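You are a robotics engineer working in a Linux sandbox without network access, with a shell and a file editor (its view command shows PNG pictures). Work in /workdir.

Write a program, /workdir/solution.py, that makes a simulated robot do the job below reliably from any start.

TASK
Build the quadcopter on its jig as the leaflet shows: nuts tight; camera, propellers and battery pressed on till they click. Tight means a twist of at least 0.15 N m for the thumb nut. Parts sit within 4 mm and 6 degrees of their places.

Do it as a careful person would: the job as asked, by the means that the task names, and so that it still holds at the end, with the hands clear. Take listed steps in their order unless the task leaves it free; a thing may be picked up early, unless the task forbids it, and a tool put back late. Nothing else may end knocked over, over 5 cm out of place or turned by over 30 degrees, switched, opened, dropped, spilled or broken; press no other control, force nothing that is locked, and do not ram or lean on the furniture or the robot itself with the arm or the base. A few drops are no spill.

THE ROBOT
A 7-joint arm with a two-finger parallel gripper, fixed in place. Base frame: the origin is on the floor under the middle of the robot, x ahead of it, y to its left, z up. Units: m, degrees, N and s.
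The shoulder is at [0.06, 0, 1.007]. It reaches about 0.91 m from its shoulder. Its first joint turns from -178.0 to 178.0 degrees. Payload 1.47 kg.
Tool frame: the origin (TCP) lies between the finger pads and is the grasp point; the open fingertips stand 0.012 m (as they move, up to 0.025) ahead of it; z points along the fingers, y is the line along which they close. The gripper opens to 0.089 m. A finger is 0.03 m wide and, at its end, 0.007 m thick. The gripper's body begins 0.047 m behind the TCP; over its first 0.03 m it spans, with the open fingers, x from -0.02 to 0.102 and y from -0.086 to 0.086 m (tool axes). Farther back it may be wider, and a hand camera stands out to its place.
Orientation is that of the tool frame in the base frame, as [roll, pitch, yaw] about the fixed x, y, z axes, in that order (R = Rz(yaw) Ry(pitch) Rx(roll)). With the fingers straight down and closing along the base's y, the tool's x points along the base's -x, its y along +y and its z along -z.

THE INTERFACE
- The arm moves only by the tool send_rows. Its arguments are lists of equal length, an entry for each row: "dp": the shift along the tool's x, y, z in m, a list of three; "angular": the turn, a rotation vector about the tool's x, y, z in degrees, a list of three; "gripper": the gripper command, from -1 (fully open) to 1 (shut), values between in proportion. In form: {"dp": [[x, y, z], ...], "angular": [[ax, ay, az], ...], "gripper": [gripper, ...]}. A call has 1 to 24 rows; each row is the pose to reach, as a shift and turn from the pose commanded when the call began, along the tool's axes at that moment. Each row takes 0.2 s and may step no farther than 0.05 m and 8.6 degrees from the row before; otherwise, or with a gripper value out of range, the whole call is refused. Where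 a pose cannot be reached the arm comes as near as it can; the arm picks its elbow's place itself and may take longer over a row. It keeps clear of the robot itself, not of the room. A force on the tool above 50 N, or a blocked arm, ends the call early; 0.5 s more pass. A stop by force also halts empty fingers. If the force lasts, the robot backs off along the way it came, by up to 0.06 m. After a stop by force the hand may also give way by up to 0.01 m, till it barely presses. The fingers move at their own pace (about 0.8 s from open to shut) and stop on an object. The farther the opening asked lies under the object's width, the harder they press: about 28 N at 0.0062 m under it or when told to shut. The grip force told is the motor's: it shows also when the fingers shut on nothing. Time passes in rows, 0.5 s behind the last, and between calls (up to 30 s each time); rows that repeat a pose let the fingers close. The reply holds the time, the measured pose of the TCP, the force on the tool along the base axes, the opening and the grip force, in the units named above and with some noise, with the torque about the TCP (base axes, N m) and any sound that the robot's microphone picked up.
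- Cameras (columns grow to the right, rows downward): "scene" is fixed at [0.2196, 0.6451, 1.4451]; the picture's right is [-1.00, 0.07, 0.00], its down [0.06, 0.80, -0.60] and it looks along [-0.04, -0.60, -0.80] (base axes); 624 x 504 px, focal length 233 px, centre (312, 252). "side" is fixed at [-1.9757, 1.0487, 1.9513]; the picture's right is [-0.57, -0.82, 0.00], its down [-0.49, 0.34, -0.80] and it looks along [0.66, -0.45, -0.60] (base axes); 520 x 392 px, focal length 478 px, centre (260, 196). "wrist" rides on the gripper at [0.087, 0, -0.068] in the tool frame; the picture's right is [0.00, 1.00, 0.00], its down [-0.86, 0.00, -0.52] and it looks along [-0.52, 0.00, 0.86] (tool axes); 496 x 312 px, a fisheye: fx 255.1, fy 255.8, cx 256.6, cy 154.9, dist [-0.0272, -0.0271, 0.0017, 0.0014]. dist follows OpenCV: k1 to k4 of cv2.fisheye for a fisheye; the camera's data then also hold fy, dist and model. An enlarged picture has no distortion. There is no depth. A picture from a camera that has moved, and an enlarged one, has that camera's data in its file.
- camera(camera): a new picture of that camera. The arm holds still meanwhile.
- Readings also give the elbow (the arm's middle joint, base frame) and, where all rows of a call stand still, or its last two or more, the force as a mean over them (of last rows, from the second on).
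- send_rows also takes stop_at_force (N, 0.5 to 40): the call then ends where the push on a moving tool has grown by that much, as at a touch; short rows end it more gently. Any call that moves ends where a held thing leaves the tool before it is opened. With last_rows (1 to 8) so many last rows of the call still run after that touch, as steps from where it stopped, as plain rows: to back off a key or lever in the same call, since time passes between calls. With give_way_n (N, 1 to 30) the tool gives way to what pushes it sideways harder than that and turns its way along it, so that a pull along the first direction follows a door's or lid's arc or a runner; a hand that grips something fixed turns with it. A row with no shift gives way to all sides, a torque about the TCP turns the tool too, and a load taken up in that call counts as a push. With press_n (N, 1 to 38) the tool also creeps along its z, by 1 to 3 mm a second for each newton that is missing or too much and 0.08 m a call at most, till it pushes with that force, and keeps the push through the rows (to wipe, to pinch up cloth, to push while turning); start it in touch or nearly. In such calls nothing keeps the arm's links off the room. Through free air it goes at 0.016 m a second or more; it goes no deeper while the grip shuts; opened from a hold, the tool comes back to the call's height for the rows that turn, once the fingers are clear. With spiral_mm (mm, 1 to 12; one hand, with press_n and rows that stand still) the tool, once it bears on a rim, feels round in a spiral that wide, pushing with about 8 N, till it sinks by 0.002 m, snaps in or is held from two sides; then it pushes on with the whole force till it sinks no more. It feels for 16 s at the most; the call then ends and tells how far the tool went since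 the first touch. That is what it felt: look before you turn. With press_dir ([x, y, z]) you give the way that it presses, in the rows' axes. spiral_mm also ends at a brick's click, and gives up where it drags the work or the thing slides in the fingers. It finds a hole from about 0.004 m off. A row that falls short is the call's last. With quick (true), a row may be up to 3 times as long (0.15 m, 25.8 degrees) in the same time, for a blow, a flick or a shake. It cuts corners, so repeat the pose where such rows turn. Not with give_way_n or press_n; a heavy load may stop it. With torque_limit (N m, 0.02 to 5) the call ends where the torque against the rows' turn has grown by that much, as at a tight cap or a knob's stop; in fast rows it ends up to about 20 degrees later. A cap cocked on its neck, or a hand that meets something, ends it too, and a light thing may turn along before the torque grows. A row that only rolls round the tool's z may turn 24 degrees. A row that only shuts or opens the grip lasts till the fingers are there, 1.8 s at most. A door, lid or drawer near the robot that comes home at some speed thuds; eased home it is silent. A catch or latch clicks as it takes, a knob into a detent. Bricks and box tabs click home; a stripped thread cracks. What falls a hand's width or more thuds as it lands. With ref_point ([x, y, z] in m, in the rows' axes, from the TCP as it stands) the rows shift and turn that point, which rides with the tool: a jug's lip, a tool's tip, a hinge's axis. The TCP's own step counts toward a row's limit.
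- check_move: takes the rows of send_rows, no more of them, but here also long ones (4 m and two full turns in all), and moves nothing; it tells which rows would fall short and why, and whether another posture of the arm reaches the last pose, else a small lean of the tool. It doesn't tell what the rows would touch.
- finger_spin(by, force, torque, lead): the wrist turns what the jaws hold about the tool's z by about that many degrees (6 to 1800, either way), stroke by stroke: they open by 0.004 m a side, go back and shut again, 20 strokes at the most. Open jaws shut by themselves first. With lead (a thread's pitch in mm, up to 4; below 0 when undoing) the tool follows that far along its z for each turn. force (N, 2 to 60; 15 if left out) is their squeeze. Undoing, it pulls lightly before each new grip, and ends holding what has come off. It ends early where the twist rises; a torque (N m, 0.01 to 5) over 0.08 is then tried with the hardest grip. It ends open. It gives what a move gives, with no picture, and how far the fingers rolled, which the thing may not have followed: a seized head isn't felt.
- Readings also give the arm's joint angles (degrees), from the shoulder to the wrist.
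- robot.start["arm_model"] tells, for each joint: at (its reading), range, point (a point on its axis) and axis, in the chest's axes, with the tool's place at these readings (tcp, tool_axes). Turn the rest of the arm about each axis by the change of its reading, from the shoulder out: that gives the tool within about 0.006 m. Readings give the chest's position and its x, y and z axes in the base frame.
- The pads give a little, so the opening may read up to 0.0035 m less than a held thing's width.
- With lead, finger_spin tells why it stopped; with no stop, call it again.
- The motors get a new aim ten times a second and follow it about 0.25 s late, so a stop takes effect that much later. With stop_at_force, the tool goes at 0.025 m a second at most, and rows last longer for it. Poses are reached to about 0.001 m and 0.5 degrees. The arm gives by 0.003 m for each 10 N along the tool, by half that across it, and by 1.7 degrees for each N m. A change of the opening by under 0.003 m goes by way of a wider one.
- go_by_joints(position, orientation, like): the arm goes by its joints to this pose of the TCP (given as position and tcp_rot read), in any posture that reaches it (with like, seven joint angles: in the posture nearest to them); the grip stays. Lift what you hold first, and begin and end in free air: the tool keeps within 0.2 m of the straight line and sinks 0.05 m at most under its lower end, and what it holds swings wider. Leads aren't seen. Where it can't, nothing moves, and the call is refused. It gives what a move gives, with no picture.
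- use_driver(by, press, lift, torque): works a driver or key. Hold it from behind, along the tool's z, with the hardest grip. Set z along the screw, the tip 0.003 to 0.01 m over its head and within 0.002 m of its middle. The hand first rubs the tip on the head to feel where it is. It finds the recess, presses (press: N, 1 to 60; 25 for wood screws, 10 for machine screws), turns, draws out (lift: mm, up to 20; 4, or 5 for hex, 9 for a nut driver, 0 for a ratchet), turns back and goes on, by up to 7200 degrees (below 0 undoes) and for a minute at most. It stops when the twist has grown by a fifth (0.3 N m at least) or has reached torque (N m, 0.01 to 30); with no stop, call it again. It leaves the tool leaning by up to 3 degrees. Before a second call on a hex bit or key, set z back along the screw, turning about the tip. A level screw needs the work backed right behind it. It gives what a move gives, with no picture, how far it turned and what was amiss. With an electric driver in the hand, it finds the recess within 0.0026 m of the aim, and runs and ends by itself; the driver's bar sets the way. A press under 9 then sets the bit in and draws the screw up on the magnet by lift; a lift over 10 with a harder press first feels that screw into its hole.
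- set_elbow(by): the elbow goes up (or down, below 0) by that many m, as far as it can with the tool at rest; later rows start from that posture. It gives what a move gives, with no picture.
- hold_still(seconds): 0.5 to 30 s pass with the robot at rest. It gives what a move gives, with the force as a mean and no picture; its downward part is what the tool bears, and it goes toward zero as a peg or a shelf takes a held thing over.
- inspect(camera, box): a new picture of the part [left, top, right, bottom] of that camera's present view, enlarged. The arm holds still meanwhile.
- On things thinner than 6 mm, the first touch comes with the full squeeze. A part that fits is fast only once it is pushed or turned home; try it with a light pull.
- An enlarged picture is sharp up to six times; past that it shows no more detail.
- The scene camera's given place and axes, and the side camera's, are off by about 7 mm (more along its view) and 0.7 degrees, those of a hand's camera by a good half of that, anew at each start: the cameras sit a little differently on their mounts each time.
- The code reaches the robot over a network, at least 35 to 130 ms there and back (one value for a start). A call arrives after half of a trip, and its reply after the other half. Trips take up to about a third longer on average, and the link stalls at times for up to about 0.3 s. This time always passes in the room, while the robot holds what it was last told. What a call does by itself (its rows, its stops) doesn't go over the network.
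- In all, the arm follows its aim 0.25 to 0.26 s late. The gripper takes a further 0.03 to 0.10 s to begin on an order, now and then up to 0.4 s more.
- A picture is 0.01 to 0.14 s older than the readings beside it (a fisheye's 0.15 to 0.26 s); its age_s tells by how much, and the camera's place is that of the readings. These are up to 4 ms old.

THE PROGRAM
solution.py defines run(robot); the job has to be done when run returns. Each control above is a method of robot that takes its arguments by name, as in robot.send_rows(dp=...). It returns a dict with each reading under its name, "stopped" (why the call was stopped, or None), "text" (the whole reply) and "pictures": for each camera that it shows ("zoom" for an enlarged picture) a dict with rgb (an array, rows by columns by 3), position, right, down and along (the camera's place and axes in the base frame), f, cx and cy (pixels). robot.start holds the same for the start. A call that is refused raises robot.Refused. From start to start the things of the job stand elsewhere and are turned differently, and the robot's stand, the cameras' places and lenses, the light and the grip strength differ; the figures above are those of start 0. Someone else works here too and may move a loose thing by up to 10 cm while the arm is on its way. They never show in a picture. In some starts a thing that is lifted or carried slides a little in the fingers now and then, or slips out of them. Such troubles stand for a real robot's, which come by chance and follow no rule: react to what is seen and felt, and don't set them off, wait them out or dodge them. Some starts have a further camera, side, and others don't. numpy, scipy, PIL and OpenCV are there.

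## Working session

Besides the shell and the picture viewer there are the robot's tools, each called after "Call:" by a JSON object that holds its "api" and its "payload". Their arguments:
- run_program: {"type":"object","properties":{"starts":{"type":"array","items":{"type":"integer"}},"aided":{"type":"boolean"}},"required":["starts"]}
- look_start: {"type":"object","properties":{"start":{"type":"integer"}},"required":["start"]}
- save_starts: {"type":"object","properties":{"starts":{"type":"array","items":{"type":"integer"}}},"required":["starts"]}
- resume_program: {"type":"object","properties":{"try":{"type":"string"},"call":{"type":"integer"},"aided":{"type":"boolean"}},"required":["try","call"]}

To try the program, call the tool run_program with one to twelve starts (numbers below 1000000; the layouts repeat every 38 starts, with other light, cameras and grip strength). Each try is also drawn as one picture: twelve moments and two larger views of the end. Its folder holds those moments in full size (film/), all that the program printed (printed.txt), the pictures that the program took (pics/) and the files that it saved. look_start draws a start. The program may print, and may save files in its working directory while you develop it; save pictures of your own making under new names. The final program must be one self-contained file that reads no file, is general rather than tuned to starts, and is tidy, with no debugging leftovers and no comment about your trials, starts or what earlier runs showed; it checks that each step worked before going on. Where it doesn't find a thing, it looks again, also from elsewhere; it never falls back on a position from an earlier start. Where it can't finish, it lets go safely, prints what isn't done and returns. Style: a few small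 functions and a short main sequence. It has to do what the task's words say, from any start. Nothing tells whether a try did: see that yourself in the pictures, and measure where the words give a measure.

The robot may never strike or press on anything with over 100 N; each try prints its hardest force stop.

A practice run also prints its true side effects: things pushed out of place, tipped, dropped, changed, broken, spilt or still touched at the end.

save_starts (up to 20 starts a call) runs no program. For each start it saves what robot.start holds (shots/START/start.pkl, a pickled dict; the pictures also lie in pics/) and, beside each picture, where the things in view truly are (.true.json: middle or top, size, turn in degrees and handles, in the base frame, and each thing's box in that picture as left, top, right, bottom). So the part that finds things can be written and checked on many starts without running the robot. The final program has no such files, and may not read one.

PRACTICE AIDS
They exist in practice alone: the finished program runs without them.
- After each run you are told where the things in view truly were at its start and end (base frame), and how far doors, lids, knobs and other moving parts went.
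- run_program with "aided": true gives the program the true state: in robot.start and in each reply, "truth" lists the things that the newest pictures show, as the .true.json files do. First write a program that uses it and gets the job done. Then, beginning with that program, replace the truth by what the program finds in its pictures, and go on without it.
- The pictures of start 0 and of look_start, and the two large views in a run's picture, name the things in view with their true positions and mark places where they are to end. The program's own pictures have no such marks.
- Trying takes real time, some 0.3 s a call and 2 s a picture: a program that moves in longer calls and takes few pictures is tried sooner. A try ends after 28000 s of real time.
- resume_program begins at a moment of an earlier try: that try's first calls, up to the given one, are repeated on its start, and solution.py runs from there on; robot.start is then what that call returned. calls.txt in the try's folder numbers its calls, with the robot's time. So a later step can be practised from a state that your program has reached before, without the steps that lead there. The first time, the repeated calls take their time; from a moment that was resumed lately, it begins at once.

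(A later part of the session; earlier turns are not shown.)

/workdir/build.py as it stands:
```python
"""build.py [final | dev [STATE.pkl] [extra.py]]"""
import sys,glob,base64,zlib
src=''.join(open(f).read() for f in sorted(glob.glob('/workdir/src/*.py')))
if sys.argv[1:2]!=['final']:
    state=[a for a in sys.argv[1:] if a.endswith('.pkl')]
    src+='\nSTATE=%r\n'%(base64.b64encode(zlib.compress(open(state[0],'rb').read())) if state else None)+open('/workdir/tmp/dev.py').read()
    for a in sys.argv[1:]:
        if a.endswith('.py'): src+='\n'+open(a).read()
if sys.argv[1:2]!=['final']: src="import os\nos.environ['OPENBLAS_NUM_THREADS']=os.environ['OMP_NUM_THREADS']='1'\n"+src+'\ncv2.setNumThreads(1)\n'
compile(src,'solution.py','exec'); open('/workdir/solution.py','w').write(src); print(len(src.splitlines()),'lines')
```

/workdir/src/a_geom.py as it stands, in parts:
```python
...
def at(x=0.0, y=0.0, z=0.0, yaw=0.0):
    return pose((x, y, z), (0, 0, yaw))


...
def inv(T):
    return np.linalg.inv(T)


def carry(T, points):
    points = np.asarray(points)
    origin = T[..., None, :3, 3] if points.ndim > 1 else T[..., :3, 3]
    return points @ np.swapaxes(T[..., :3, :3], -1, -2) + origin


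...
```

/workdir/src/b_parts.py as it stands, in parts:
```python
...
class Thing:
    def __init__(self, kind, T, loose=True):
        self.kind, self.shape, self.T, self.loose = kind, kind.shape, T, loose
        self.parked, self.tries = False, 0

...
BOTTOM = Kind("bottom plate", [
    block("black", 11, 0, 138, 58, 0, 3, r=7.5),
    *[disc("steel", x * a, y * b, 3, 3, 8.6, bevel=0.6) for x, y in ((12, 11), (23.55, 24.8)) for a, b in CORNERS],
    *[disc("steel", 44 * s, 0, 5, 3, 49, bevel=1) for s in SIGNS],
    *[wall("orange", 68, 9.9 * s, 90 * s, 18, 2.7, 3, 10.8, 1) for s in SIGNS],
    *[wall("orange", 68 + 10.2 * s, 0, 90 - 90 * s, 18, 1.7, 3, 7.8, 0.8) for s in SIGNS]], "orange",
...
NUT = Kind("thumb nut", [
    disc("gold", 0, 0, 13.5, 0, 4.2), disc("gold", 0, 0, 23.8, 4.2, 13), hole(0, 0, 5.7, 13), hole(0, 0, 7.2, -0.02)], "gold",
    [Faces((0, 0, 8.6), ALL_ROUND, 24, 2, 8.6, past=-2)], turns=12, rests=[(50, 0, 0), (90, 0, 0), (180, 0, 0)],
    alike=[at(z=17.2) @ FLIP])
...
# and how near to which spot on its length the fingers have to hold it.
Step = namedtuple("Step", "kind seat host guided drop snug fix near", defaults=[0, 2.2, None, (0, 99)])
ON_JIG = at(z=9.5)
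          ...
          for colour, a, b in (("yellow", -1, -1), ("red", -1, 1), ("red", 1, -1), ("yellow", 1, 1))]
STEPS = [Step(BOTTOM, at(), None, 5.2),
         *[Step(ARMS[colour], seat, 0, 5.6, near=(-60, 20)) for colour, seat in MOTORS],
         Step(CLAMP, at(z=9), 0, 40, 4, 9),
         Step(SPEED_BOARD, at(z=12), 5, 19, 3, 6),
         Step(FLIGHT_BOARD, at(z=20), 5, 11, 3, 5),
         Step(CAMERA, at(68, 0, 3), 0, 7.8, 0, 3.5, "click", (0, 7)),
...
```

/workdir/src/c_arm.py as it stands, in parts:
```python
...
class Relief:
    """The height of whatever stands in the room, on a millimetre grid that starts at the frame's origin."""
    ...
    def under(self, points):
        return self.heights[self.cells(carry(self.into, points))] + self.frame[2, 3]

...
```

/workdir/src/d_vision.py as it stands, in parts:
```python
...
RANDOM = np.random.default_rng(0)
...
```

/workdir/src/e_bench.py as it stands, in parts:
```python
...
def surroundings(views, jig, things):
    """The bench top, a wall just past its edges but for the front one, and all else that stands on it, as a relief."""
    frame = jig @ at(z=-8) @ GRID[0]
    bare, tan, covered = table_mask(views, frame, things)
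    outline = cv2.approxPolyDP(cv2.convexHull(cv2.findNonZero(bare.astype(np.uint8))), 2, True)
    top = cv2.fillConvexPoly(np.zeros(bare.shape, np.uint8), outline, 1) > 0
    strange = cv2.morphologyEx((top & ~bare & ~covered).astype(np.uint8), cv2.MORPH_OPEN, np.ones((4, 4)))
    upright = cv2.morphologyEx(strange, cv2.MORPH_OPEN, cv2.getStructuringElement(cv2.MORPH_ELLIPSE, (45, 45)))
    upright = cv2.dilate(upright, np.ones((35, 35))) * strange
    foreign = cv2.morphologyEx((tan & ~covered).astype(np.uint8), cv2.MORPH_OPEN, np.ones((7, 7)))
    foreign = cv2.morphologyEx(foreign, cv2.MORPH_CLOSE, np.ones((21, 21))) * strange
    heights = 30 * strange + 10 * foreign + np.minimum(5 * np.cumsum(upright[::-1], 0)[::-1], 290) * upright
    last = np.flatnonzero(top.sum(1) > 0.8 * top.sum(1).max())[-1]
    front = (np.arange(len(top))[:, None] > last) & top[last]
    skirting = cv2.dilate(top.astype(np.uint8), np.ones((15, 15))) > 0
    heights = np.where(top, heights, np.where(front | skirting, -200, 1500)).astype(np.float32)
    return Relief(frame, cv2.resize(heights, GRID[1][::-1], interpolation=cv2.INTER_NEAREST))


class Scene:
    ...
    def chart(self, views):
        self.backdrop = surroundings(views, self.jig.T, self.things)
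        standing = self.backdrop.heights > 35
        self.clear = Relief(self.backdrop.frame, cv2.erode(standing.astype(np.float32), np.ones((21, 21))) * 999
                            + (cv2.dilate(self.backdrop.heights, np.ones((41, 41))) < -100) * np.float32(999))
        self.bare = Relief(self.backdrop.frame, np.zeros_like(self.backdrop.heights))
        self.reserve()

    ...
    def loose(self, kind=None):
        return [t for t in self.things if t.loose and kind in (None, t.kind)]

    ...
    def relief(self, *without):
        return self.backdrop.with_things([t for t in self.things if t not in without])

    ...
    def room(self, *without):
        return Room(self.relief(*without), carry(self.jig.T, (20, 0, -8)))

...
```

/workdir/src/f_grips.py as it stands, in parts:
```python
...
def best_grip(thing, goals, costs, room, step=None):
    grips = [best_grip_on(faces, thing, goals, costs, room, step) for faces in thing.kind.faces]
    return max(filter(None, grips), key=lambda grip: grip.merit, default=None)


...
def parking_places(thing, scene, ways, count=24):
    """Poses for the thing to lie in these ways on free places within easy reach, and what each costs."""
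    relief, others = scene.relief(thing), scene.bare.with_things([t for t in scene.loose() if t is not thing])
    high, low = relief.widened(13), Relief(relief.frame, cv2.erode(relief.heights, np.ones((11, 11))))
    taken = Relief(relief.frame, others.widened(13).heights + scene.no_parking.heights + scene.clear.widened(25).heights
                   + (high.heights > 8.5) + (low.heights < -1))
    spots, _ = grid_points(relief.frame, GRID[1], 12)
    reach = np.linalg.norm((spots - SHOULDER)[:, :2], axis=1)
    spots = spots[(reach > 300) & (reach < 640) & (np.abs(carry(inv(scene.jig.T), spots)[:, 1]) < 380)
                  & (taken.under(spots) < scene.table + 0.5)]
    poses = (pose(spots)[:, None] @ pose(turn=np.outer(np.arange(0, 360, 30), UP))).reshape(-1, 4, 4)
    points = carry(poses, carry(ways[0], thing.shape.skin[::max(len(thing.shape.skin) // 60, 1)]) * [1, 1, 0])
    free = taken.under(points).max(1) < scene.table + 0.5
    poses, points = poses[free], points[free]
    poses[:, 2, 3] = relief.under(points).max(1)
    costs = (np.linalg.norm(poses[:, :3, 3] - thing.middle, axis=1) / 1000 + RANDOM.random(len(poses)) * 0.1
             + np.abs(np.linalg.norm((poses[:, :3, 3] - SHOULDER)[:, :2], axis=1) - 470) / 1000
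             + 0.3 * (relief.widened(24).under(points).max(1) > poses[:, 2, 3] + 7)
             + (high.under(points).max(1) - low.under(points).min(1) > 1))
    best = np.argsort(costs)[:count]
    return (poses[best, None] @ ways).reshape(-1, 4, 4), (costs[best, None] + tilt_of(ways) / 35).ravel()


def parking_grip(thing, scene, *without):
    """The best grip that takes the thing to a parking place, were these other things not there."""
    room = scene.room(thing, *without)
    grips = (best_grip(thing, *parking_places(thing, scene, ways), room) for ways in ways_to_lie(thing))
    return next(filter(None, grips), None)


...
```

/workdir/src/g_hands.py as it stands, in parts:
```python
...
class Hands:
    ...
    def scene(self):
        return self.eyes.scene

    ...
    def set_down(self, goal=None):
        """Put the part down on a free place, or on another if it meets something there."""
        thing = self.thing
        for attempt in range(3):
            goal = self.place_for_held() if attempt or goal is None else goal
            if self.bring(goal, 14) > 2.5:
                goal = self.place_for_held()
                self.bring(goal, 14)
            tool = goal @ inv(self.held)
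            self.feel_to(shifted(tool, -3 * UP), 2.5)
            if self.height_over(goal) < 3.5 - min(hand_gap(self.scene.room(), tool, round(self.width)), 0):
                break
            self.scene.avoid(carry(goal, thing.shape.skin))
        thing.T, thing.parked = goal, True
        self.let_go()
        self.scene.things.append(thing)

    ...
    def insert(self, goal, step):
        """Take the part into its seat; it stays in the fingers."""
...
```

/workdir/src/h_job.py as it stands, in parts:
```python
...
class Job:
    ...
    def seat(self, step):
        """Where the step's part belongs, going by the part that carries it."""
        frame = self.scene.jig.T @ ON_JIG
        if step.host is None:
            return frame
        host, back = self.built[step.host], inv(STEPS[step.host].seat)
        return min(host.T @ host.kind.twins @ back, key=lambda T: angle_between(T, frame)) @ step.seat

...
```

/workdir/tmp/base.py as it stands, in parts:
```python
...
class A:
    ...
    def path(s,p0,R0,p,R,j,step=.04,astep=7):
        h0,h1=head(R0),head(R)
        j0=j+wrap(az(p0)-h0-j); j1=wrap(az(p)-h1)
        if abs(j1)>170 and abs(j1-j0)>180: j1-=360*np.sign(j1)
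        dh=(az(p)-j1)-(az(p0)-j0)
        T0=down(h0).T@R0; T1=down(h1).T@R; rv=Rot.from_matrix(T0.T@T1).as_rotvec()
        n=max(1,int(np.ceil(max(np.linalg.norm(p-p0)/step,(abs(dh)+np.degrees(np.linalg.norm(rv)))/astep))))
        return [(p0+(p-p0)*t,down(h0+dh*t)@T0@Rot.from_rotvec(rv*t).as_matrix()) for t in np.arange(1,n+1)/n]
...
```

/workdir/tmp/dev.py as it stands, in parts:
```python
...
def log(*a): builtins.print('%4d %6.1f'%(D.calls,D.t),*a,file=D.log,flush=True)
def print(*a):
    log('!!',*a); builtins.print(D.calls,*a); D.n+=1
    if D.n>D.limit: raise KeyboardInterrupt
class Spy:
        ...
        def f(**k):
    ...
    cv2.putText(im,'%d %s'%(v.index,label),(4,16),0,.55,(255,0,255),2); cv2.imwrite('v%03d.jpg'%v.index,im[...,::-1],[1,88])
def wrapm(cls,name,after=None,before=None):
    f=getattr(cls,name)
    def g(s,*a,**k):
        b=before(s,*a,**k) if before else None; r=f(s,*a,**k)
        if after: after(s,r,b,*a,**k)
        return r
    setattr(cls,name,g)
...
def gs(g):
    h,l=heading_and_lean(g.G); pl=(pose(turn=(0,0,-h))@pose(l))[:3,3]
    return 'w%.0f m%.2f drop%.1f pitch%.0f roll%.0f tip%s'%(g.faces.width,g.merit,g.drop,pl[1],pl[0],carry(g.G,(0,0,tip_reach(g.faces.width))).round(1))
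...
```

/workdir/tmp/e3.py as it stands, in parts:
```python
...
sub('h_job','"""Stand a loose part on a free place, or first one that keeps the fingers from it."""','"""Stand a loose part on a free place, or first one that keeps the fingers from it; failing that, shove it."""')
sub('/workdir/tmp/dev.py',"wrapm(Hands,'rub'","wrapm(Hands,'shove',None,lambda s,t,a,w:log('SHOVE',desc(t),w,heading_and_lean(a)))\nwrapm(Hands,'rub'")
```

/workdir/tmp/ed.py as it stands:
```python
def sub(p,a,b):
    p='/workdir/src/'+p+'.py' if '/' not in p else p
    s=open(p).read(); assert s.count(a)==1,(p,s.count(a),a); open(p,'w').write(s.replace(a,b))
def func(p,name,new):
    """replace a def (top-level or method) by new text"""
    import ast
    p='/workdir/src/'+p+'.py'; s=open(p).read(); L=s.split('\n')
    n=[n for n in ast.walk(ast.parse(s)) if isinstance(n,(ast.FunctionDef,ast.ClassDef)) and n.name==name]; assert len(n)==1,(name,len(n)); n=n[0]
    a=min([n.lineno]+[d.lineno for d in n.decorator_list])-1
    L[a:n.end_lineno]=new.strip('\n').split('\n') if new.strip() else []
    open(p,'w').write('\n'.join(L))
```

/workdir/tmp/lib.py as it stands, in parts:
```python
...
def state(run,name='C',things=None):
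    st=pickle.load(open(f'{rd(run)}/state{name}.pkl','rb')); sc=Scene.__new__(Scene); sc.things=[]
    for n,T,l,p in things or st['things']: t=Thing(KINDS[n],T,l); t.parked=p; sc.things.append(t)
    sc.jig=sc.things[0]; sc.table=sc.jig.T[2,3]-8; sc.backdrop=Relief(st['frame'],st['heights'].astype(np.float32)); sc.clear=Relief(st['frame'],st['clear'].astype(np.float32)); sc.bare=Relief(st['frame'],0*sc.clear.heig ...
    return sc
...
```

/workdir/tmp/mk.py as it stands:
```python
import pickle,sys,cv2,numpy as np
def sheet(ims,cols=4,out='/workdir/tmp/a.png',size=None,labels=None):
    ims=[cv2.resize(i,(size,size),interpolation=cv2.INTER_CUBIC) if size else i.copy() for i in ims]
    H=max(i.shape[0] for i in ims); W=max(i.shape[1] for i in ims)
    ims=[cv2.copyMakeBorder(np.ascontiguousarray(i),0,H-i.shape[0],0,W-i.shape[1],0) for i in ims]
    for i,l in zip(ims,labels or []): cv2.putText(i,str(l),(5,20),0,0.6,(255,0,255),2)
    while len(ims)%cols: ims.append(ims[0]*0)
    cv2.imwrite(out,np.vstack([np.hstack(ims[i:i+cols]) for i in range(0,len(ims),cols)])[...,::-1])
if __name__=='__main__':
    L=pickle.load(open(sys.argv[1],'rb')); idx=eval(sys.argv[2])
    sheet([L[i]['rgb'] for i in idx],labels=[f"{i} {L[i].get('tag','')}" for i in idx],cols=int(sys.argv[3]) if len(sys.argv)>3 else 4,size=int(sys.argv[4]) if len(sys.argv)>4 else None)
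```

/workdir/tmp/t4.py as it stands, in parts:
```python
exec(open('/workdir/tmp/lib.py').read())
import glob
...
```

View /workdir/tmp/a.png

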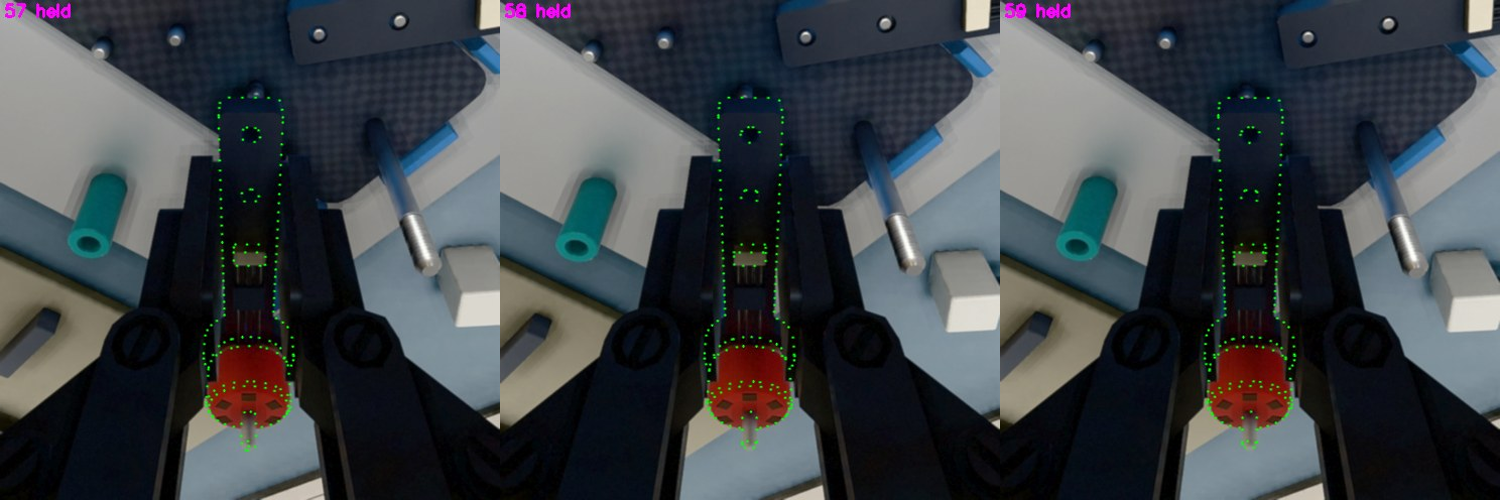

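```bash
cd /workdir && cat > tmp/ins.py <<'E'
import sys,glob,re,collections
st=collections.defaultdict(list)
for r in sorted(glob.glob('/workdir/runs/%s_start*'%sys.argv[1])):
    cur=None;n=0
    for l in open(r+'/out.txt'):
        m=re.match(r'\s*\d+\s+[\d.]+ pick (.*?) w\d',l)
        if m: cur=m[1].replace('yellow ','').replace('red ',''); n=0
        if re.match(r'\s*\d+\s+[\d.]+ rub',l): n+=1
        m=re.match(r'\s*(\d+)\s+[\d.]+ lowered (\w+) (\S+)',l)
        if m: st[cur].append('%s%s'%(m[3],'/%d'%n if n else '')+('' if m[2]=='True' else 'F(%s@%s)'%(r.split('start')[1],m[1]))); n=0
for k,v in st.items(): print(k,' '.join(v))
E
python tmp/ins.py 018; grep -h -E ' check ' runs/018_start*/out.txt | awk '{ $1="";$2=""; print }' | grep -E 'False|nut' | cut -c1-140; grep -c UNFOLD runs/018_start*/out.txt; grep -h turned runs/018_start1[345]/out.txt | cut -c12-60 | tr '\n' ';'
```

```text
bottom plate 1.2 0.5/1 0.3 0.6 0.8/1 0.4/1 1.5 0.5/1 0.8
motor arm 0.3 2.5/8F(13@221) 2.4/8F(13@258) 1.2/1 1.3 0.4/1 0.8 0.4 0.6 0.5 0.1/1 0.5/1 0.6 0.4 0.4 0.6 1.3/1 0.3/1 0.6 0.3 0.8 1.1 0.6 0.5/1 1.1/1 6.1/3F(18@228) 1.6/2 1.4/1 0.9 0.4 5.9/3F(19@280) 1.1 0.8 0.7 0.4 0.9/3 0.2/1 0.8/1 0.8 1.3/1 0.4
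clamp plate 4.5/1 5.6/1 27.6/8F(15@290) 0.6/1 5.2 4.6/1 5.7/1 3.4/4 0.7 8.6/1
speed controller 2.6/1 2.6/1 2.2/1 2.4/1 2.9 1.8/1 3.0 2.3 3.0
flight controller 2.7/1 2.1 0.9 1.5 0.9 1.8/1 0.9/1 1.6 1.0
camera 1.6/1 1.1 2.4 2.4 1.1 1.7/1 1.7 1.3 1.4
sleeve -0.0 10.6/1 0.0 9.3/1 -0.2 0.4/1 0.5 6.4 -0.1 5.8 10.9/4 11.1/1 0.1 -0.1/2 13.2 11.5 -0.2 -0.2/1
top plate 1.7/3 -0.3 1.3 1.2/1 0.1 2.2/2 1.3 1.4 1.5/1
thumb nut 4.3 4.3 4.5 4.1 4.0 4.6/1 4.1/1 4.4 4.4 3.8 4.5 4.4/1 4.2 3.9 4.0 4.4 4.5
  check yellow motor arm False 0.77 0.77 [-0.75 2.93 0.93] [ 0. -0. 1.6] 79 TRUE d[-1.8 -0.3 0.5] t0
  check thumb nut True 0.61 0.66 [0.03 0.02 0.44] [-0. 0. 0.6] 178 TRUE d[-0.1 0.3 1. ] t0
  check thumb nut True 0.60 0.61 [ 0.13 -0.07 0.44] [-0. 0. 0.8] 184
  check thumb nut True 0.68 0.71 [-0.08 0.03 0.58] [ 0. -0. -0.1] 144 TRUE d[0.3 0.2 0.7] t0
  check thumb nut True 0.65 0.67 [ 0.1 -0.09 0.31] [0. 0. 0.2] 150
  check sleeve False 0.55 0.74 [ 0.15 1.08 -0.51] [-0. -0. -0.2] 106 TRUE d[ 0. -1.4 0.3] t0
  check thumb nut True 0.61 0.67 [-0.17 -0.27 0.57] [ 0. -0. -0.] 120 TRUE d[-0.2 -0.2 0.7] t0
  check thumb nut True 0.63 0.62 [-0.17 -0.39 0.21] [-0. -0. -0.1] 126
  check thumb nut True 0.62 0.62 [-0.3 -0.07 0.19] [-0. -0. -0.6] 133 TRUE d[-0.2 -0.3 1.1] t0
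  check thumb nut True 0.70 0.66 [0.1 0.06 0.66] [0. 0. 0.] 147
  check thumb nut True 0.55 0.57 [-0.08 -0.03 0.33] [0. 0. 0.2] 134 TRUE d[-0.4 0.1 1. ] t0
  check thumb nut True 0.70 0.72 [-0.1 -0.74 0.49] [-0. -0. -0.1] 140
  check thumb nut True 0.68 0.70 [-0.6 0.12 0.59] [0. 0. 0.1] 123
  check thumb nut True 0.63 0.66 [0.33 0.04 0.9 ] [-0. 0. -0.7] 148
  check thumb nut True 0.66 0.68 [-0.5 -0.11 0.11] [ 0. -0. 0.4] 154 TRUE d[-0.2 0.4 1.1] t0
  check thumb nut True 0.66 0.65 [0.01 0.46 0.26] [0. 0. 0.2] 125 TRUE d[-0.3 0. 0.8] t0
  check thumb nut True 0.64 0.69 [ 0.3 -0.48 0.26] [-0. -0. 0.1] 140
  check thumb nut True 0.62 0.62 [ 0.3 -0.4 0.52] [-0. -0. 0.2] 123 TRUE d[ 0.3 -0.6 1.3] t0
  check thumb nut True 0.69 0.66 [ 1.22 -0.05 0.84] [-0. -0. -0.1] 133
runs/018_start12/out.txt:18
runs/018_start13/out.txt:1
runs/018_start14/out.txt:1
runs/018_start15/out.txt:2
runs/018_start16/out.txt:2
runs/018_start17/out.txt:2
runs/018_start18/out.txt:2
runs/018_start19/out.txt:1
runs/018_start2/out.txt:1
runs/018_start3/out.txt:1
 turned 286 of 286 (23, 0.2) M 0.01; turned 283 of 283 (23, 0.2) M -0.01; turned 282 of 282 (23, 0.2) M 0.03; turned 282 of 282 (23, 0.2) M -0.01; turned 282 of 282 (23, 0.2) M 0.03; turned 282 of 282 (23, 0.2) M 0.02; turned 102 of 102 (23, 0.2) M -0.04; turned 294 of 294 (23, 0.2) M 0.02; turned 298 of 298 (23, 0.2) M -0.02; turned 295 of 295 (23, 0.2) M 0.02; turned 295 of 295 (23, 0.2) M 0.01; turned 295 of 295 (23, 0.2) M 0.00; turned 296 of 296 (23, 0.2) M 0.02; turned 301 of 301 (23, 0.2) M -0.02; turned 297 of 297 (23, 0.2) M -0.03; turned 295 of 295 (23, 0.2) M -0.01; turned 295 of 295 (23, 0.2) M -0.01; turned 295 of 295 (23, 0.2) M 0.03; turned 295 of 295 (23, 0.2) M 0.03; turned 287 of 287 (23, 0.2) M 0.00; turned 292 of 292 (23, 0.2)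 M -0.03; turned 291 of 291 (23, 0.2) M 0.04; turned 292 of 292 (23, 0.2) M -0.02; turned 291 of 291 (23, 0.2) M 0.02; turned 292 of 292 (23, 0.2) M 0.02; turned 56 of 56 (23, 0.2) M 0.01; turned 295 of 295 (23, 0.2) M 0.01; turned 285 of 285 (23, 0.2) M 0.03; turned 284 of 284 (23, 0.2) M 0.01; turned 284 of 284 (23, 0.2) M -0.01; turned 283 of 283 (23, 0.2) M -0.02; turned 284 of 284 (23, 0.2) M 0.05; turned 85 of 85 (23, 0.2) M 0.01; turned 296 of 296 (23, 0.2) M 0.02; turned 298 of 298 (23, 0.2) M 0.03; turned 299 of 299 (23, 0.2) M 0.04; turned 298 of 298 (23, 0.2) M 0.03; turned 297 of 297 (23, 0.2) M -0.03; turned 297 of 297 (23, 0.2) M -0.05;
```

```bash
cd /workdir && cp -r src tmp/src018 && python - <<'E'
import sys; sys.path.insert(0,'tmp')
from ed import *
sub('/workdir/tmp/dev.py',"""        b=before(s,*a,**k) if before else None; r=f(s,*a,**k)
        if after: after(s,r,b,*a,**k)
        return r""","""        b=safe(before,s,*a); r=f(s,*a,**k); safe(after,s,r,b,*a)
        return r""")
sub('/workdir/tmp/dev.py',"def wrapm(","""def safe(f,*a):
    try: return f and f(*a)
    except Exception: log('DEVBUG',traceback.format_exc()[-300:])
def wrapm(""")
sub('b_parts',"Step(BOTTOM, at(), None, 5.2),","Step(BOTTOM, at(), None, 5.2, 0, 2.8),")
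sub('b_parts',"0, 5.6, near=(-60, 20))","0, 5.6, 0, 3.3, near=(-60, 20))")
sub('b_parts','"kind seat host guided drop snug fix near", defaults=[0, 2.2, None, (0, 99)])','"kind seat host guided drop snug fix near", defaults=[None, (0, 99)])')
sub('b_parts',"self.parked, self.tries = False, 0","self.parked = self.tries = 0")
sub('g_hands',"thing.T, thing.parked = goal, True","thing.T, thing.parked = goal, thing.parked + 1")
sub('e_bench',"""        self.bare = Relief(""","""        self.elbow_room = Relief(self.backdrop.frame, cv2.distanceTransform(np.uint8(self.backdrop.heights < 120), cv2.DIST_L2, 5))
        self.bare = Relief(""")
sub('f_grips',"""    costs = (np.linalg.norm(poses[:, :3, 3] - thing.middle, axis=1) / 1000 + RANDOM.random(len(poses)) * 0.1
""","""    costs = (np.abs(np.linalg.norm(poses[:, :3, 3] - thing.middle, axis=1) - 150 * (thing.parked > 1)) / 1000
             + RANDOM.random(len(poses)) * 0.1 + np.maximum(scene.table + 125 - scene.elbow_room.under(poses[:, :3, 3]), 0) / 70
""")
sub('/workdir/tmp/lib.py',"sc.st=st;","sc.elbow_room=Relief(st['frame'],cv2.distanceTransform(np.uint8(sc.backdrop.heights<120),cv2.DIST_L2,5)); sc.st=st;")
E
cat > tmp/t5.py <<'E'
exec(open('/workdir/tmp/lib.py').read())
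sc=state('018_start18','13'); t=sc.loose(NUT)[0]; J=inv(sc.jig.T)
print(carry(J,t.middle), sc.elbow_room.under(t.middle)-sc.table)
for k in range(3):
    t0=time.time(); g=parking_grip(t,sc); print(gs(g),carry(J,g.goal[:3,3]),time.time()-t0)
h=sc.relief().heights; im=np.clip(h*3+60,0,255).astype(np.uint8); im=np.dstack([im]*3); im[(sc.elbow_room.heights<125)&(h<120),0]=160; im[(sc.no_parking.heights>0),1]=130
cv2.imwrite('tmp/a.png',im[::2,::2,::-1])
# where is a vertical nut grip possible
for y in range(280,400,10):
    t.T=sc.jig.T@at(188,y,-8); st=STEPS[13]; goals=sc.jig.T@ON_JIG@st.seat@NUT.twins
    print(y,'%.0f'%(sc.elbow_room.under(t.middle)-sc.table),gs(best_grip(t,goals,np.zeros(12),sc.room(t),st)))
E
python tmp/t5.py
```

```text
[209.59 317.57  -0.74] 37.87978560689976
w24 m0.42 drop0.0 pitch20 roll-0 tip[ 0.2 -0.4  7.4] [ 80.   292.    -0.68] 2.036182403564453
w24 m0.43 drop0.0 pitch20 roll-0 tip[ 0.2 -0.4  7.4] [ 80.   304.    -0.68] 1.4627747535705566
w24 m0.42 drop0.0 pitch-20 roll-0 tip[ 0.2 -0.4  7.4] [ 80.   304.    -0.68] 1.448927640914917
280 81 w24 m1.18 drop0.0 pitch0 roll0 tip[0.  0.  6.3]
290 73 w24 m1.18 drop0.0 pitch0 roll0 tip[0.  0.  6.3]
300 66 None
310 60 None
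320 55 None
330 53 None
340 51 None
350 49 None
360 48 None
370 48 None
380 48 None
390 48 None
```

View /workdir/tmp/a.png

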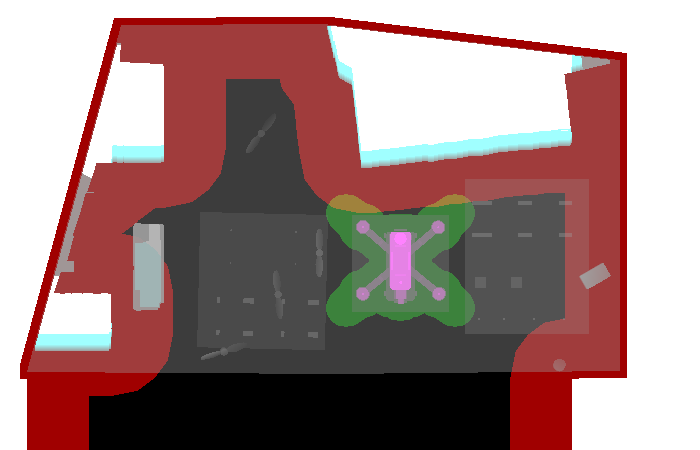

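```bash
cd /workdir && python - <<'E'
import sys; sys.path.insert(0,'tmp')
from ed import *
sub('e_bench',"top.sum(1).max())[-1]\n","top.sum(1).max())[-1] - 20\n")
E
cat tmp/fake.py | head -60; python build.py && python -c "import solution" && echo ok
```

```text
"""kinematic smoke test of the job logic, with vision stubbed"""
import sys,pickle,random; sys.path.insert(0,'/workdir/tmp')
from lib import *
random.seed(int(sys.argv[2])); P=float(sys.argv[3])
class Fake:
    class Refused(Exception): pass
    def __init__(s):
        s.start=start(0); s.T=shifted(pointing_down(0),(420,0,1000)); s.o=89; s.n=0; s.t=0; s.j1=0; s.w=0; s.total=0
    def reply(s,stopped=None,text=''):
        s.n+=1; r=posture(s.T)[2]; s.w=s.w+wrap(r-s.w)
        return {'position':s.T[:3,3]/1000,'tcp_rot':Rotation.from_matrix(s.T[:3,:3]).as_euler('xyz',degrees=True),'opening':s.o/1000,'ft_force':[0,0,3.0*(random.random()<.1)],'moment':[0,0,0],
          'joint angles':[170 if random.random()<.01 else 0,0,0,0,0,0,s.w],'text':text,'stopped':stopped,'elbow':[.06,0,1.3]}
    def send_rows(s,dp,angular,gripper,**k):
        assert 1<=len(dp)<=24,len(dp); A=s.T; prev=np.eye(4); s.t+=.5+.2*len(dp); stop=None
        for d,a in zip(dp,angular):
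            R=pose(np.array(d)*1000,a); lim=24 if not np.any(d) and not np.any(a[:2]) else 8.6
            assert distance(R,prev)<=50 and angle_between(R,prev)<=lim,(distance(R,prev),angle_between(R,prev)); prev=R; s.T=A@R; s.w=s.w+wrap(posture(s.T)[2]-s.w)
            if 'stop_at_force' in k and random.random()<P/5: stop='touch'; break
            if k.get('torque_limit',0)>.205 and random.random()<.3: stop='torque'; break
        s.o=max((1-gripper[-1])/2*89,WIDTH[0] if gripper[-1]==1 else 0)
        return s.reply(stop,'heard: snap' if k.get('stop_at_force',0)>8 and random.random()<.4 else '')
    def go_by_joints(s,position,orientation,like): s.T=pose(np.array(position)*1000,Rotation.from_euler('xyz',orientation,degrees=True).as_rotvec(degrees=True)); s.w=posture(s.T)[2]; return s.reply()
    def set_elbow(s,by): return s.reply()
WIDTH=[0]
_pick=Hands.pick
def pick(s,t,g,v): WIDTH[0]=g.faces.width; print('pick',t.kind.name,gs(g)); return _pick(s,t,g,v)
Hands.pick=pick
class V: 
    def __init__(s,T): s.eye=(T@HAND_CAMERA)[:3,3]
Eyes.snap=lambda s,*a,**k:V(s.arm.T)
def survey(s): s.scene=state(sys.argv[1]); s.arm.note(s.arm.robot.reply()); return True
Eyes.survey=survey; Scene.update=lambda *a,**k:None; Scene.confirm=lambda *a:random.random()>P; Scene.seated=lambda *a:random.random()>P
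Eyes.study=lambda s,t:s.two_looks(t.middle,t.shape.radius+42)
Hands.measure_held=lambda s:0
r=Fake(); run(r); print('calls',r.n,'time',r.t)
2088 lines
ok
```

```bash
cd /workdir && timeout 500 python tmp/fake.py 018_start18 1 0.03 2>&1 | tail -8 | cut -c1-150
```

```text
pick yellow propeller w14 m1.00 drop0.0 pitch0 roll0 tip[0.  0.  1.8]
pick red propeller w14 m1.20 drop0.0 pitch0 roll0 tip[0.  0.  1.8]
pick red propeller w14 m0.54 drop0.0 pitch6 roll0 tip[-0.1  0.   5.4]
pick yellow propeller w14 m-0.63 drop1.0 pitch6 roll15 tip[-5.   0.1  4.5]
pick yellow propeller w14 m1.20 drop0.0 pitch0 roll0 tip[0.  0.  1.8]
pick battery w30 m0.38 drop0.9 pitch20 roll7 tip[-1.7  0.6  7.2]
pick battery w30 m1.34 drop0.0 pitch0 roll0 tip[0. 0. 6.]
calls 634 time 1194.8000000000002
```

Call:
{"api": "run_program", "payload": {"starts": [12,18,0,1,4,5,6,7], "aided": true}}

```text
start 12: the program ran to its end; ended at 1460 s after 874 calls; force stops 0; side effects: none; picture: runs/020_start12/film.png
truly, at the start (base frame, m): bottom plate middle [0.585, 0.355, 0.779], turned -45.0 degrees; red motor arm middle [0.346, 0.587, 0.761], turned 13.0 degrees; yellow motor arm middle [0.183, 0.515, 0.768], turned 5.0 degrees; yellow motor arm middle [0.173, 0.766, 0.759], turned -155.0 degrees; red motor arm middle [0.028, 0.548, 0.755], turned 146.0 degrees; spacer sleeve middle [0.486, 0.321, 0.752], turned 47.0 degrees; clamp plate middle [0.562, 0.484, 0.756], turned 96.0 degrees; speed controller board middle [0.499, 0.271, 0.756], turned -45.0 degrees; flight controller board middle [0.545, 0.216, 0.756], turned -45.0 degrees; top plate middle [0.703, 0.238, 0.759], turned -45.0 degrees; red propeller middle [0.396, 0.746, 0.744], turned 180.0 degrees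; yellow propeller middle [0.212, 0.617, 0.75], turned 108.0 degrees; yellow propeller middle [0.287, 0.355, 0.744], turned -143.0 degrees; red propeller middle [0.47, 0.528, 0.752], turned -164.0 degrees; thumb nut middle [0.46, 0.399, 0.754], turned -56.0 degrees; thumb nut middle [0.468, 0.127, 0.746], turned 154.0 degrees
truly, at the end (base frame, m): bottom plate middle [0.42, 0.427, 0.783], turned -45.0 degrees; red motor arm middle [0.366, 0.438, 0.776], turned 176.0 degrees; yellow motor arm middle [0.431, 0.373, 0.776], turned -85.0 degrees; yellow motor arm middle [0.424, 0.497, 0.776], turned 97.0 degrees; red motor arm middle [0.49, 0.432, 0.776], turned -4.0 degrees; clamp plate middle [0.428, 0.435, 0.778], turned 135.0 degrees; speed controller board middle [0.433, 0.439, 0.774], turned -45.0 degrees; flight controller board middle [0.428, 0.435, 0.782], turned -45.0 degrees; top plate middle [0.429, 0.435, 0.798], turned -45.0 degrees; red propeller middle [0.529, 0.429, 0.788], turned -6.0 degrees; yellow propeller middle [0.435, 0.335, 0.788], turned 98.0 degrees; yellow propeller middle [0.419, 0.535, 0.788], turned 98.0 degrees; red propeller middle [0.328, 0.44, 0.788], turned -6.0 degrees; thumb nut middle [0.459, 0.466, 0.803], turned -166.0 degrees; thumb nut middle [0.397, 0.404, 0.803], turned 125.0 degrees; nose camera middle [0.377, 0.384, 0.772], turned -45.0 degrees

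start 18: the program ran to its end; ended at 1542 s after 903 calls; force stops 0; side effects: none; picture: runs/020_start18/film.png
truly, at the start (base frame, m): bottom plate middle [0.543, -0.208, 0.779], turned -90.0 degrees; red motor arm middle [0.356, 0.362, 0.761], turned 80.0 degrees; yellow motor arm middle [0.302, 0.149, 0.761], turned -162.0 degrees; yellow motor arm middle [0.561, 0.161, 0.761], turned 136.0 degrees; red motor arm middle [0.504, 0.296, 0.761], turned 133.0 degrees; spacer sleeve middle [0.419, -0.354, 0.758], turned -77.0 degrees; spacer sleeve middle [0.445, -0.005, 0.76], turned 112.0 degrees; clamp plate middle [0.542, -0.294, 0.766], turned -90.0 degrees; speed controller board middle [0.423, -0.205, 0.756], turned -90.0 degrees; flight controller board middle [0.416, -0.277, 0.756], turned -90.0 degrees; top plate middle [0.542, -0.374, 0.759], turned -90.0 degrees; red propeller middle [0.345, 0.012, 0.747], turned -126.0 degrees; yellow propeller middle [0.715, 0.234, 0.744], turned -34.0 degrees; yellow propeller middle [0.279, 0.308, 0.747], turned -69.0 degrees; red propeller middle [0.39, 0.199, 0.751], turned 5.0 degrees; thumb nut middle [0.251, -0.363, 0.746], turned -19.0 degrees
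truly, at the end (base frame, m): bottom plate middle [0.449, -0.045, 0.783], turned -90.0 degrees; red motor arm middle [0.418, 0.001, 0.776], turned 131.0 degrees; yellow motor arm middle [0.418, -0.09, 0.776], turned -132.0 degrees; yellow motor arm middle [0.502, 0.001, 0.776], turned 49.0 degrees; red motor arm middle [0.502, -0.091, 0.776], turned -50.0 degrees; clamp plate middle [0.461, -0.045, 0.778], turned 90.0 degrees; speed controller board middle [0.467, -0.045, 0.774], turned -90.0 degrees; flight controller board middle [0.461, -0.045, 0.782], turned -90.0 degrees; top plate middle [0.46, -0.045, 0.798], turned -90.0 degrees; red propeller middle [0.394, 0.031, 0.788], turned -52.0 degrees; yellow propeller middle [0.527, 0.03, 0.788], turned 52.0 degrees; yellow propeller middle [0.393, -0.119, 0.788], turned -129.0 degrees; red propeller middle [0.527, -0.12, 0.788], turned -66.0 degrees; thumb nut middle [0.416, -0.045, 0.803], turned -33.0 degrees; thumb nut middle [0.504, -0.045, 0.803], turned -24.0 degrees; nose camera middle [0.388, -0.045, 0.772], turned -90.0 degrees
381 the camera has moved
864 the battery is not in its seat

start 0: the program ran to its end; ended at 1597 s after 943 calls; force stops 0; side effects: none; picture: runs/020_start0/film.png
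truly, at the start (base frame, m): bottom plate middle [0.621, 0.249, 0.779], turned -45.0 degrees; red motor arm middle [0.331, 0.684, 0.758], turned -147.0 degrees; yellow motor arm middle [0.399, 0.577, 0.757], turned 122.0 degrees; yellow motor arm middle [0.073, 0.479, 0.764], turned 81.0 degrees; red motor arm middle [0.282, 0.272, 0.756], turned -110.0 degrees; spacer sleeve middle [0.447, 0.225, 0.76], turned 67.0 degrees; spacer sleeve middle [0.766, 0.074, 0.752], turned -107.0 degrees; clamp plate middle [0.682, 0.188, 0.766], turned -45.0 degrees; speed controller board middle [0.534, 0.165, 0.756], turned -45.0 degrees; flight controller board middle [0.581, 0.11, 0.756], turned -45.0 degrees; top plate middle [0.738, 0.132, 0.759], turned -45.0 degrees; red propeller middle [0.321, 0.235, 0.746], turned -10.0 degrees; yellow propeller middle [0.412, 0.635, 0.746], turned -125.0 degrees; yellow propeller middle [0.261, 0.579, 0.75], turned -46.0 degrees; red propeller middle [0.072, 0.448, 0.744], turned 142.0 degrees; thumb nut middle [0.403, 0.34, 0.754], turned 148.0 degrees
truly, at the end (base frame, m): bottom plate middle [0.456, 0.321, 0.783], turned -45.0 degrees; red motor arm middle [0.526, 0.326, 0.776], turned -4.0 degrees; yellow motor arm middle [0.466, 0.267, 0.776], turned -86.0 degrees; yellow motor arm middle [0.459, 0.391, 0.776], turned 97.0 degrees; red motor arm middle [0.401, 0.331, 0.776], turned 176.0 degrees; clamp plate middle [0.464, 0.329, 0.778], turned -45.0 degrees; speed controller board middle [0.468, 0.333, 0.774], turned -45.0 degrees; flight controller board middle [0.463, 0.328, 0.782], turned -45.0 degrees; top plate middle [0.464, 0.328, 0.798], turned -45.0 degrees; red propeller middle [0.363, 0.334, 0.788], turned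 -6.0 degrees; yellow propeller middle [0.469, 0.229, 0.788], turned 96.0 degrees; yellow propeller middle [0.455, 0.429, 0.788], turned 99.0 degrees; red propeller middle [0.564, 0.323, 0.788], turned -7.0 degrees; thumb nut middle [0.495, 0.36, 0.803], turned 83.0 degrees; thumb nut middle [0.433, 0.298, 0.803], turned 80.0 degrees; nose camera middle [0.412, 0.278, 0.772], turned -45.0 degrees
70 the sleeve slipped out of the fingers
811 the yellow propeller slipped out of the fingers
869 the battery has moved
906 the battery is not in its seat

start 1: the program ran to its end; ended at 1509 s after 904 calls; force stops 0; side effects: none; picture: runs/020_start1/film.png
truly, at the start (base frame, m): bottom plate middle [0.613, 0.29, 0.779], turned -46.0 degrees; red motor arm middle [0.355, 0.476, 0.762], turned 114.0 degrees; yellow motor arm middle [0.374, 0.57, 0.761], turned -60.0 degrees; yellow motor arm middle [0.249, 0.384, 0.752], turned -9.0 degrees; red motor arm middle [0.326, 0.672, 0.759], turned 23.0 degrees; spacer sleeve middle [0.363, 0.257, 0.752], turned 117.0 degrees; spacer sleeve middle [0.285, 0.309, 0.752], turned -104.0 degrees; clamp plate middle [0.532, 0.421, 0.755], turned 40.0 degrees; speed controller board middle [0.525, 0.207, 0.756], turned -46.0 degrees; flight controller board middle [0.571, 0.151, 0.756], turned -46.0 degrees; top plate middle [0.729, 0.171, 0.759], turned -46.0 degrees; red propeller middle [0.121, 0.635, 0.746], turned 141.0 degrees; yellow propeller middle [0.464, 0.45, 0.753], turned 140.0 degrees; yellow propeller middle [0.399, 0.452, 0.752], turned -38.0 degrees; red propeller middle [0.002, 0.506, 0.744], turned 136.0 degrees; thumb nut middle [0.351, 0.362, 0.754], turned -102.0 degrees
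truly, at the end (base frame, m): bottom plate middle [0.42, 0.357, 0.783], turned -45.0 degrees; red motor arm middle [0.491, 0.362, 0.776], turned -4.0 degrees; yellow motor arm middle [0.425, 0.427, 0.776], turned 95.0 degrees; yellow motor arm middle [0.432, 0.302, 0.776], turned -84.0 degrees; red motor arm middle [0.366, 0.367, 0.776], turned 176.0 degrees; clamp plate middle [0.428, 0.364, 0.778], turned -45.0 degrees; speed controller board middle [0.433, 0.369, 0.774], turned -45.0 degrees; flight controller board middle [0.428, 0.364, 0.782], turned -45.0 degrees; top plate middle [0.428, 0.364, 0.798], turned -45.0 degrees; red propeller middle [0.328, 0.37, 0.788], turned 174.0 degrees; yellow propeller middle [0.436, 0.264, 0.788], turned -81.0 degrees; yellow propeller middle [0.422, 0.465, 0.788], turned 97.0 degrees; red propeller middle [0.529, 0.359, 0.788], turned -6.0 degrees; thumb nut middle [0.459, 0.396, 0.803], turned -83.0 degrees; thumb nut middle [0.397, 0.333, 0.803], turned -113.0 degrees; nose camera middle [0.377, 0.313, 0.772], turned -45.0 degrees
89 the clamp plate has moved

start 4: the program ran to its end; ended at 1502 s after 891 calls; force stops 0; side effects: none; picture: runs/020_start4/film.png
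truly, at the start (base frame, m): bottom plate middle [0.603, -0.261, 0.769], turned 4.0 degrees; red motor arm middle [0.275, 0.172, 0.758], turned 96.0 degrees; yellow motor arm middle [0.46, -0.033, 0.763], turned -83.0 degrees; yellow motor arm middle [0.452, 0.196, 0.761], turned -47.0 degrees; red motor arm middle [0.565, 0.059, 0.76], turned -83.0 degrees; spacer sleeve middle [0.538, -0.328, 0.758], turned -173.0 degrees; spacer sleeve middle [0.272, -0.099, 0.752], turned 112.0 degrees; clamp plate middle [0.598, -0.414, 0.76], turned 101.0 degrees; speed controller board middle [0.402, -0.312, 0.756], turned -91.0 degrees; flight controller board middle [0.395, -0.384, 0.756], turned -91.0 degrees; top plate middle [0.521, -0.481, 0.759], turned -91.0 degrees; red propeller middle [0.315, -0.16, 0.744], turned -101.0 degrees; yellow propeller middle [0.692, 0.177, 0.744], turned 67.0 degrees; yellow propeller middle [0.42, -0.217, 0.752], turned -43.0 degrees; red propeller middle [0.524, 0.203, 0.75], turned -85.0 degrees; thumb nut middle [0.419, -0.521, 0.752], turned -109.0 degrees
truly, at the end (base frame, m): bottom plate middle [0.449, -0.145, 0.783], turned -90.0 degrees; red motor arm middle [0.502, -0.191, 0.776], turned -50.0 degrees; yellow motor arm middle [0.501, -0.098, 0.776], turned 52.0 degrees; yellow motor arm middle [0.419, -0.191, 0.776], turned -130.0 degrees; red motor arm middle [0.418, -0.099, 0.776], turned 131.0 degrees; clamp plate middle [0.46, -0.145, 0.778], turned 90.0 degrees; speed controller board middle [0.466, -0.145, 0.774], turned -90.0 degrees; flight controller board middle [0.46, -0.145, 0.782], turned -90.0 degrees; top plate middle [0.46, -0.145, 0.798], turned -90.0 degrees; red propeller middle [0.393, -0.07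, 0.788], turned -51.0 degrees; yellow propeller middle [0.394, -0.22, 0.788], turned -128.0 degrees; yellow propeller middle [0.525, -0.068, 0.788], turned 54.0 degrees; red propeller middle [0.527, -0.221, 0.788], turned 128.0 degrees; thumb nut middle [0.504, -0.145, 0.803], turned 141.0 degrees; thumb nut middle [0.416, -0.145, 0.803], turned 118.0 degrees; nose camera middle [0.388, -0.145, 0.772], turned -90.0 degrees
355 the camera slid in the fingers
806 the battery was not caught
821 the battery was not caught
848 the battery has moved

start 5: the program ran to its end; ended at 1598 s after 941 calls; force stops 0; side effects: none; picture: runs/020_start5/film.png
truly, at the start (base frame, m): bottom plate middle [0.636, 0.341, 0.769], turned 58.0 degrees; red motor arm middle [0.224, 0.336, 0.761], turned -111.0 degrees; yellow motor arm middle [0.461, 0.477, 0.755], turned 165.0 degrees; yellow motor arm middle [0.359, 0.535, 0.762], turned -110.0 degrees; red motor arm middle [0.582, 0.208, 0.763], turned 169.0 degrees; spacer sleeve middle [0.362, 0.217, 0.752], turned -140.0 degrees; spacer sleeve middle [0.427, 0.139, 0.752], turned 108.0 degrees; clamp plate middle [0.739, 0.101, 0.766], turned -17.0 degrees; speed controller board middle [0.605, 0.094, 0.756], turned -45.0 degrees; flight controller board middle [0.651, 0.039, 0.756], turned -45.0 degrees; top plate middle [0.809, 0.061, 0.759], turned -45.0 degrees; red propeller middle [0.48, 0.368, 0.749], turned 146.0 degrees; yellow propeller middle [0.218, 0.515, 0.746], turned 52.0 degrees; yellow propeller middle [0.546, 0.448, 0.744], turned 47.0 degrees; red propeller middle [0.321, 0.519, 0.753], turned -40.0 degrees; thumb nut middle [0.612, -0.091, 0.746], turned -103.0 degrees
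truly, at the end (base frame, m): bottom plate middle [0.526, 0.251, 0.783], turned -45.0 degrees; red motor arm middle [0.472, 0.261, 0.776], turned 176.0 degrees; yellow motor arm middle [0.538, 0.197, 0.776], turned -84.0 degrees; yellow motor arm middle [0.531, 0.321, 0.776], turned 94.0 degrees; red motor arm middle [0.596, 0.256, 0.776], turned -4.0 degrees; clamp plate middle [0.534, 0.259, 0.778], turned -45.0 degrees; speed controller board middle [0.539, 0.263, 0.774], turned -45.0 degrees; flight controller board middle [0.534, 0.259, 0.782], turned -45.0 degrees; top plate middle [0.534, 0.258, 0.798], turned -45.0 degrees; red propeller middle [0.635, 0.253, 0.788], turned 173.0 degrees; yellow propeller middle [0.542, 0.159, 0.788], turned -82.0 degrees; yellow propeller middle [0.528, 0.359, 0.788], turned 97.0 degrees; red propeller middle [0.434, 0.264, 0.788], turned 174.0 degrees; thumb nut middle [0.503, 0.227, 0.803], turned -66.0 degrees; thumb nut middle [0.565, 0.29, 0.803], turned -103.0 degrees; nose camera middle [0.483, 0.207, 0.772], turned -45.0 degrees
168 the yellow motor arm has moved
527 the thumb nut slipped out of the fingers

start 6: the program ran to its end; ended at 1558 s after 920 calls; force stops 0; side effects: none; picture: runs/020_start6/film.png
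truly, at the start (base frame, m): bottom plate middle [0.673, 0.242, 0.776], turned 126.0 degrees; red motor arm middle [0.432, 0.527, 0.76], turned 117.0 degrees; yellow motor arm middle [0.388, 0.657, 0.755], turned -178.0 degrees; yellow motor arm middle [0.134, 0.556, 0.762], turned -58.0 degrees; red motor arm middle [0.322, 0.265, 0.755], turned 96.0 degrees; spacer sleeve middle [0.543, 0.24, 0.746], turned -135.0 degrees; spacer sleeve middle [0.456, 0.245, 0.76], turned 152.0 degrees; clamp plate middle [0.592, 0.402, 0.751], turned -112.0 degrees; speed controller board middle [0.534, 0.165, 0.756], turned -45.0 degrees; flight controller board middle [0.581, 0.11, 0.756], turned -45.0 degrees; top plate middle [0.738, 0.132, 0.759], turned -45.0 degrees; red propeller middle [0.257, 0.728, 0.744], turned -142.0 degrees; yellow propeller middle [0.186, 0.381, 0.75], turned 56.0 degrees; yellow propeller middle [0.41, 0.382, 0.752], turned 84.0 degrees; red propeller middle [0.086, 0.436, 0.744], turned -70.0 degrees; thumb nut middle [0.496, 0.028, 0.746], turned 49.0 degrees
truly, at the end (base frame, m): bottom plate middle [0.456, 0.321, 0.783], turned -45.0 degrees; red motor arm middle [0.402, 0.331, 0.776], turned 176.0 degrees; yellow motor arm middle [0.46, 0.391, 0.776], turned 95.0 degrees; yellow motor arm middle [0.467, 0.267, 0.776], turned -85.0 degrees; red motor arm middle [0.526, 0.325, 0.776], turned -5.0 degrees; clamp plate middle [0.464, 0.328, 0.778], turned -45.0 degrees; speed controller board middle [0.468, 0.333, 0.774], turned -45.0 degrees; flight controller board middle [0.464, 0.328, 0.782], turned -45.0 degrees; top plate middle [0.464, 0.328, 0.798], turned 135.0 degrees; red propeller middle [0.564, 0.322, 0.788], turned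 -7.0 degrees; yellow propeller middle [0.457, 0.429, 0.788], turned -82.0 degrees; yellow propeller middle [0.47, 0.229, 0.788], turned -82.0 degrees; red propeller middle [0.363, 0.334, 0.788], turned -6.0 degrees; thumb nut middle [0.433, 0.298, 0.803], turned -117.0 degrees; thumb nut middle [0.495, 0.36, 0.803], turned 7.0 degrees; nose camera middle [0.412, 0.278, 0.772], turned -45.0 degrees
200 the red motor arm has moved
556 the thumb nut slid in the fingers

start 7: the program ran to its end; ended at 1511 s after 886 calls; force stops 0; side effects: none; picture: runs/020_start7/film.png
truly, at the start (base frame, m): bottom plate middle [0.621, 0.249, 0.779], turned -45.0 degrees; red motor arm middle [0.396, 0.533, 0.761], turned -84.0 degrees; yellow motor arm middle [0.183, 0.339, 0.755], turned 132.0 degrees; yellow motor arm middle [0.153, 0.603, 0.759], turned -70.0 degrees; red motor arm middle [0.582, 0.364, 0.755], turned 134.0 degrees; spacer sleeve middle [0.282, 0.282, 0.752], turned 20.0 degrees; spacer sleeve middle [0.472, 0.015, 0.752], turned -110.0 degrees; clamp plate middle [0.682, 0.188, 0.766], turned -45.0 degrees; speed controller board middle [0.534, 0.165, 0.756], turned -45.0 degrees; flight controller board middle [0.581, 0.11, 0.756], turned -45.0 degrees; top plate middle [0.738, 0.132, 0.759], turned -45.0 degrees; red propeller middle [0.127, 0.455, 0.75], turned 34.0 degrees; yellow propeller middle [0.359, 0.719, 0.744], turned -69.0 degrees; yellow propeller middle [0.355, 0.278, 0.747], turned -119.0 degrees; red propeller middle [0.286, 0.569, 0.75], turned 16.0 degrees; thumb nut middle [0.816, 0.343, 0.746], turned -49.0 degrees
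truly, at the end (base frame, m): bottom plate middle [0.456, 0.321, 0.783], turned -45.0 degrees; red motor arm middle [0.402, 0.331, 0.776], turned 176.0 degrees; yellow motor arm middle [0.459, 0.391, 0.776], turned 97.0 degrees; yellow motor arm middle [0.467, 0.267, 0.776], turned -85.0 degrees; red motor arm middle [0.526, 0.326, 0.776], turned -4.0 degrees; clamp plate middle [0.464, 0.329, 0.778], turned -45.0 degrees; speed controller board middle [0.468, 0.333, 0.774], turned -45.0 degrees; flight controller board middle [0.464, 0.329, 0.782], turned -45.0 degrees; top plate middle [0.464, 0.328, 0.798], turned -45.0 degrees; red propeller middle [0.564, 0.323, 0.788], turned 174.0 degrees; yellow propeller middle [0.455, 0.429, 0.788], turned -81.0 degrees; yellow propeller middle [0.471, 0.229, 0.788], turned 98.0 degrees; red propeller middle [0.363, 0.334, 0.788], turned 174.0 degrees; thumb nut middle [0.495, 0.36, 0.803], turned -62.0 degrees; thumb nut middle [0.433, 0.298, 0.803], turned 157.0 degrees; nose camera middle [0.412, 0.278, 0.772], turned -45.0 degrees
```

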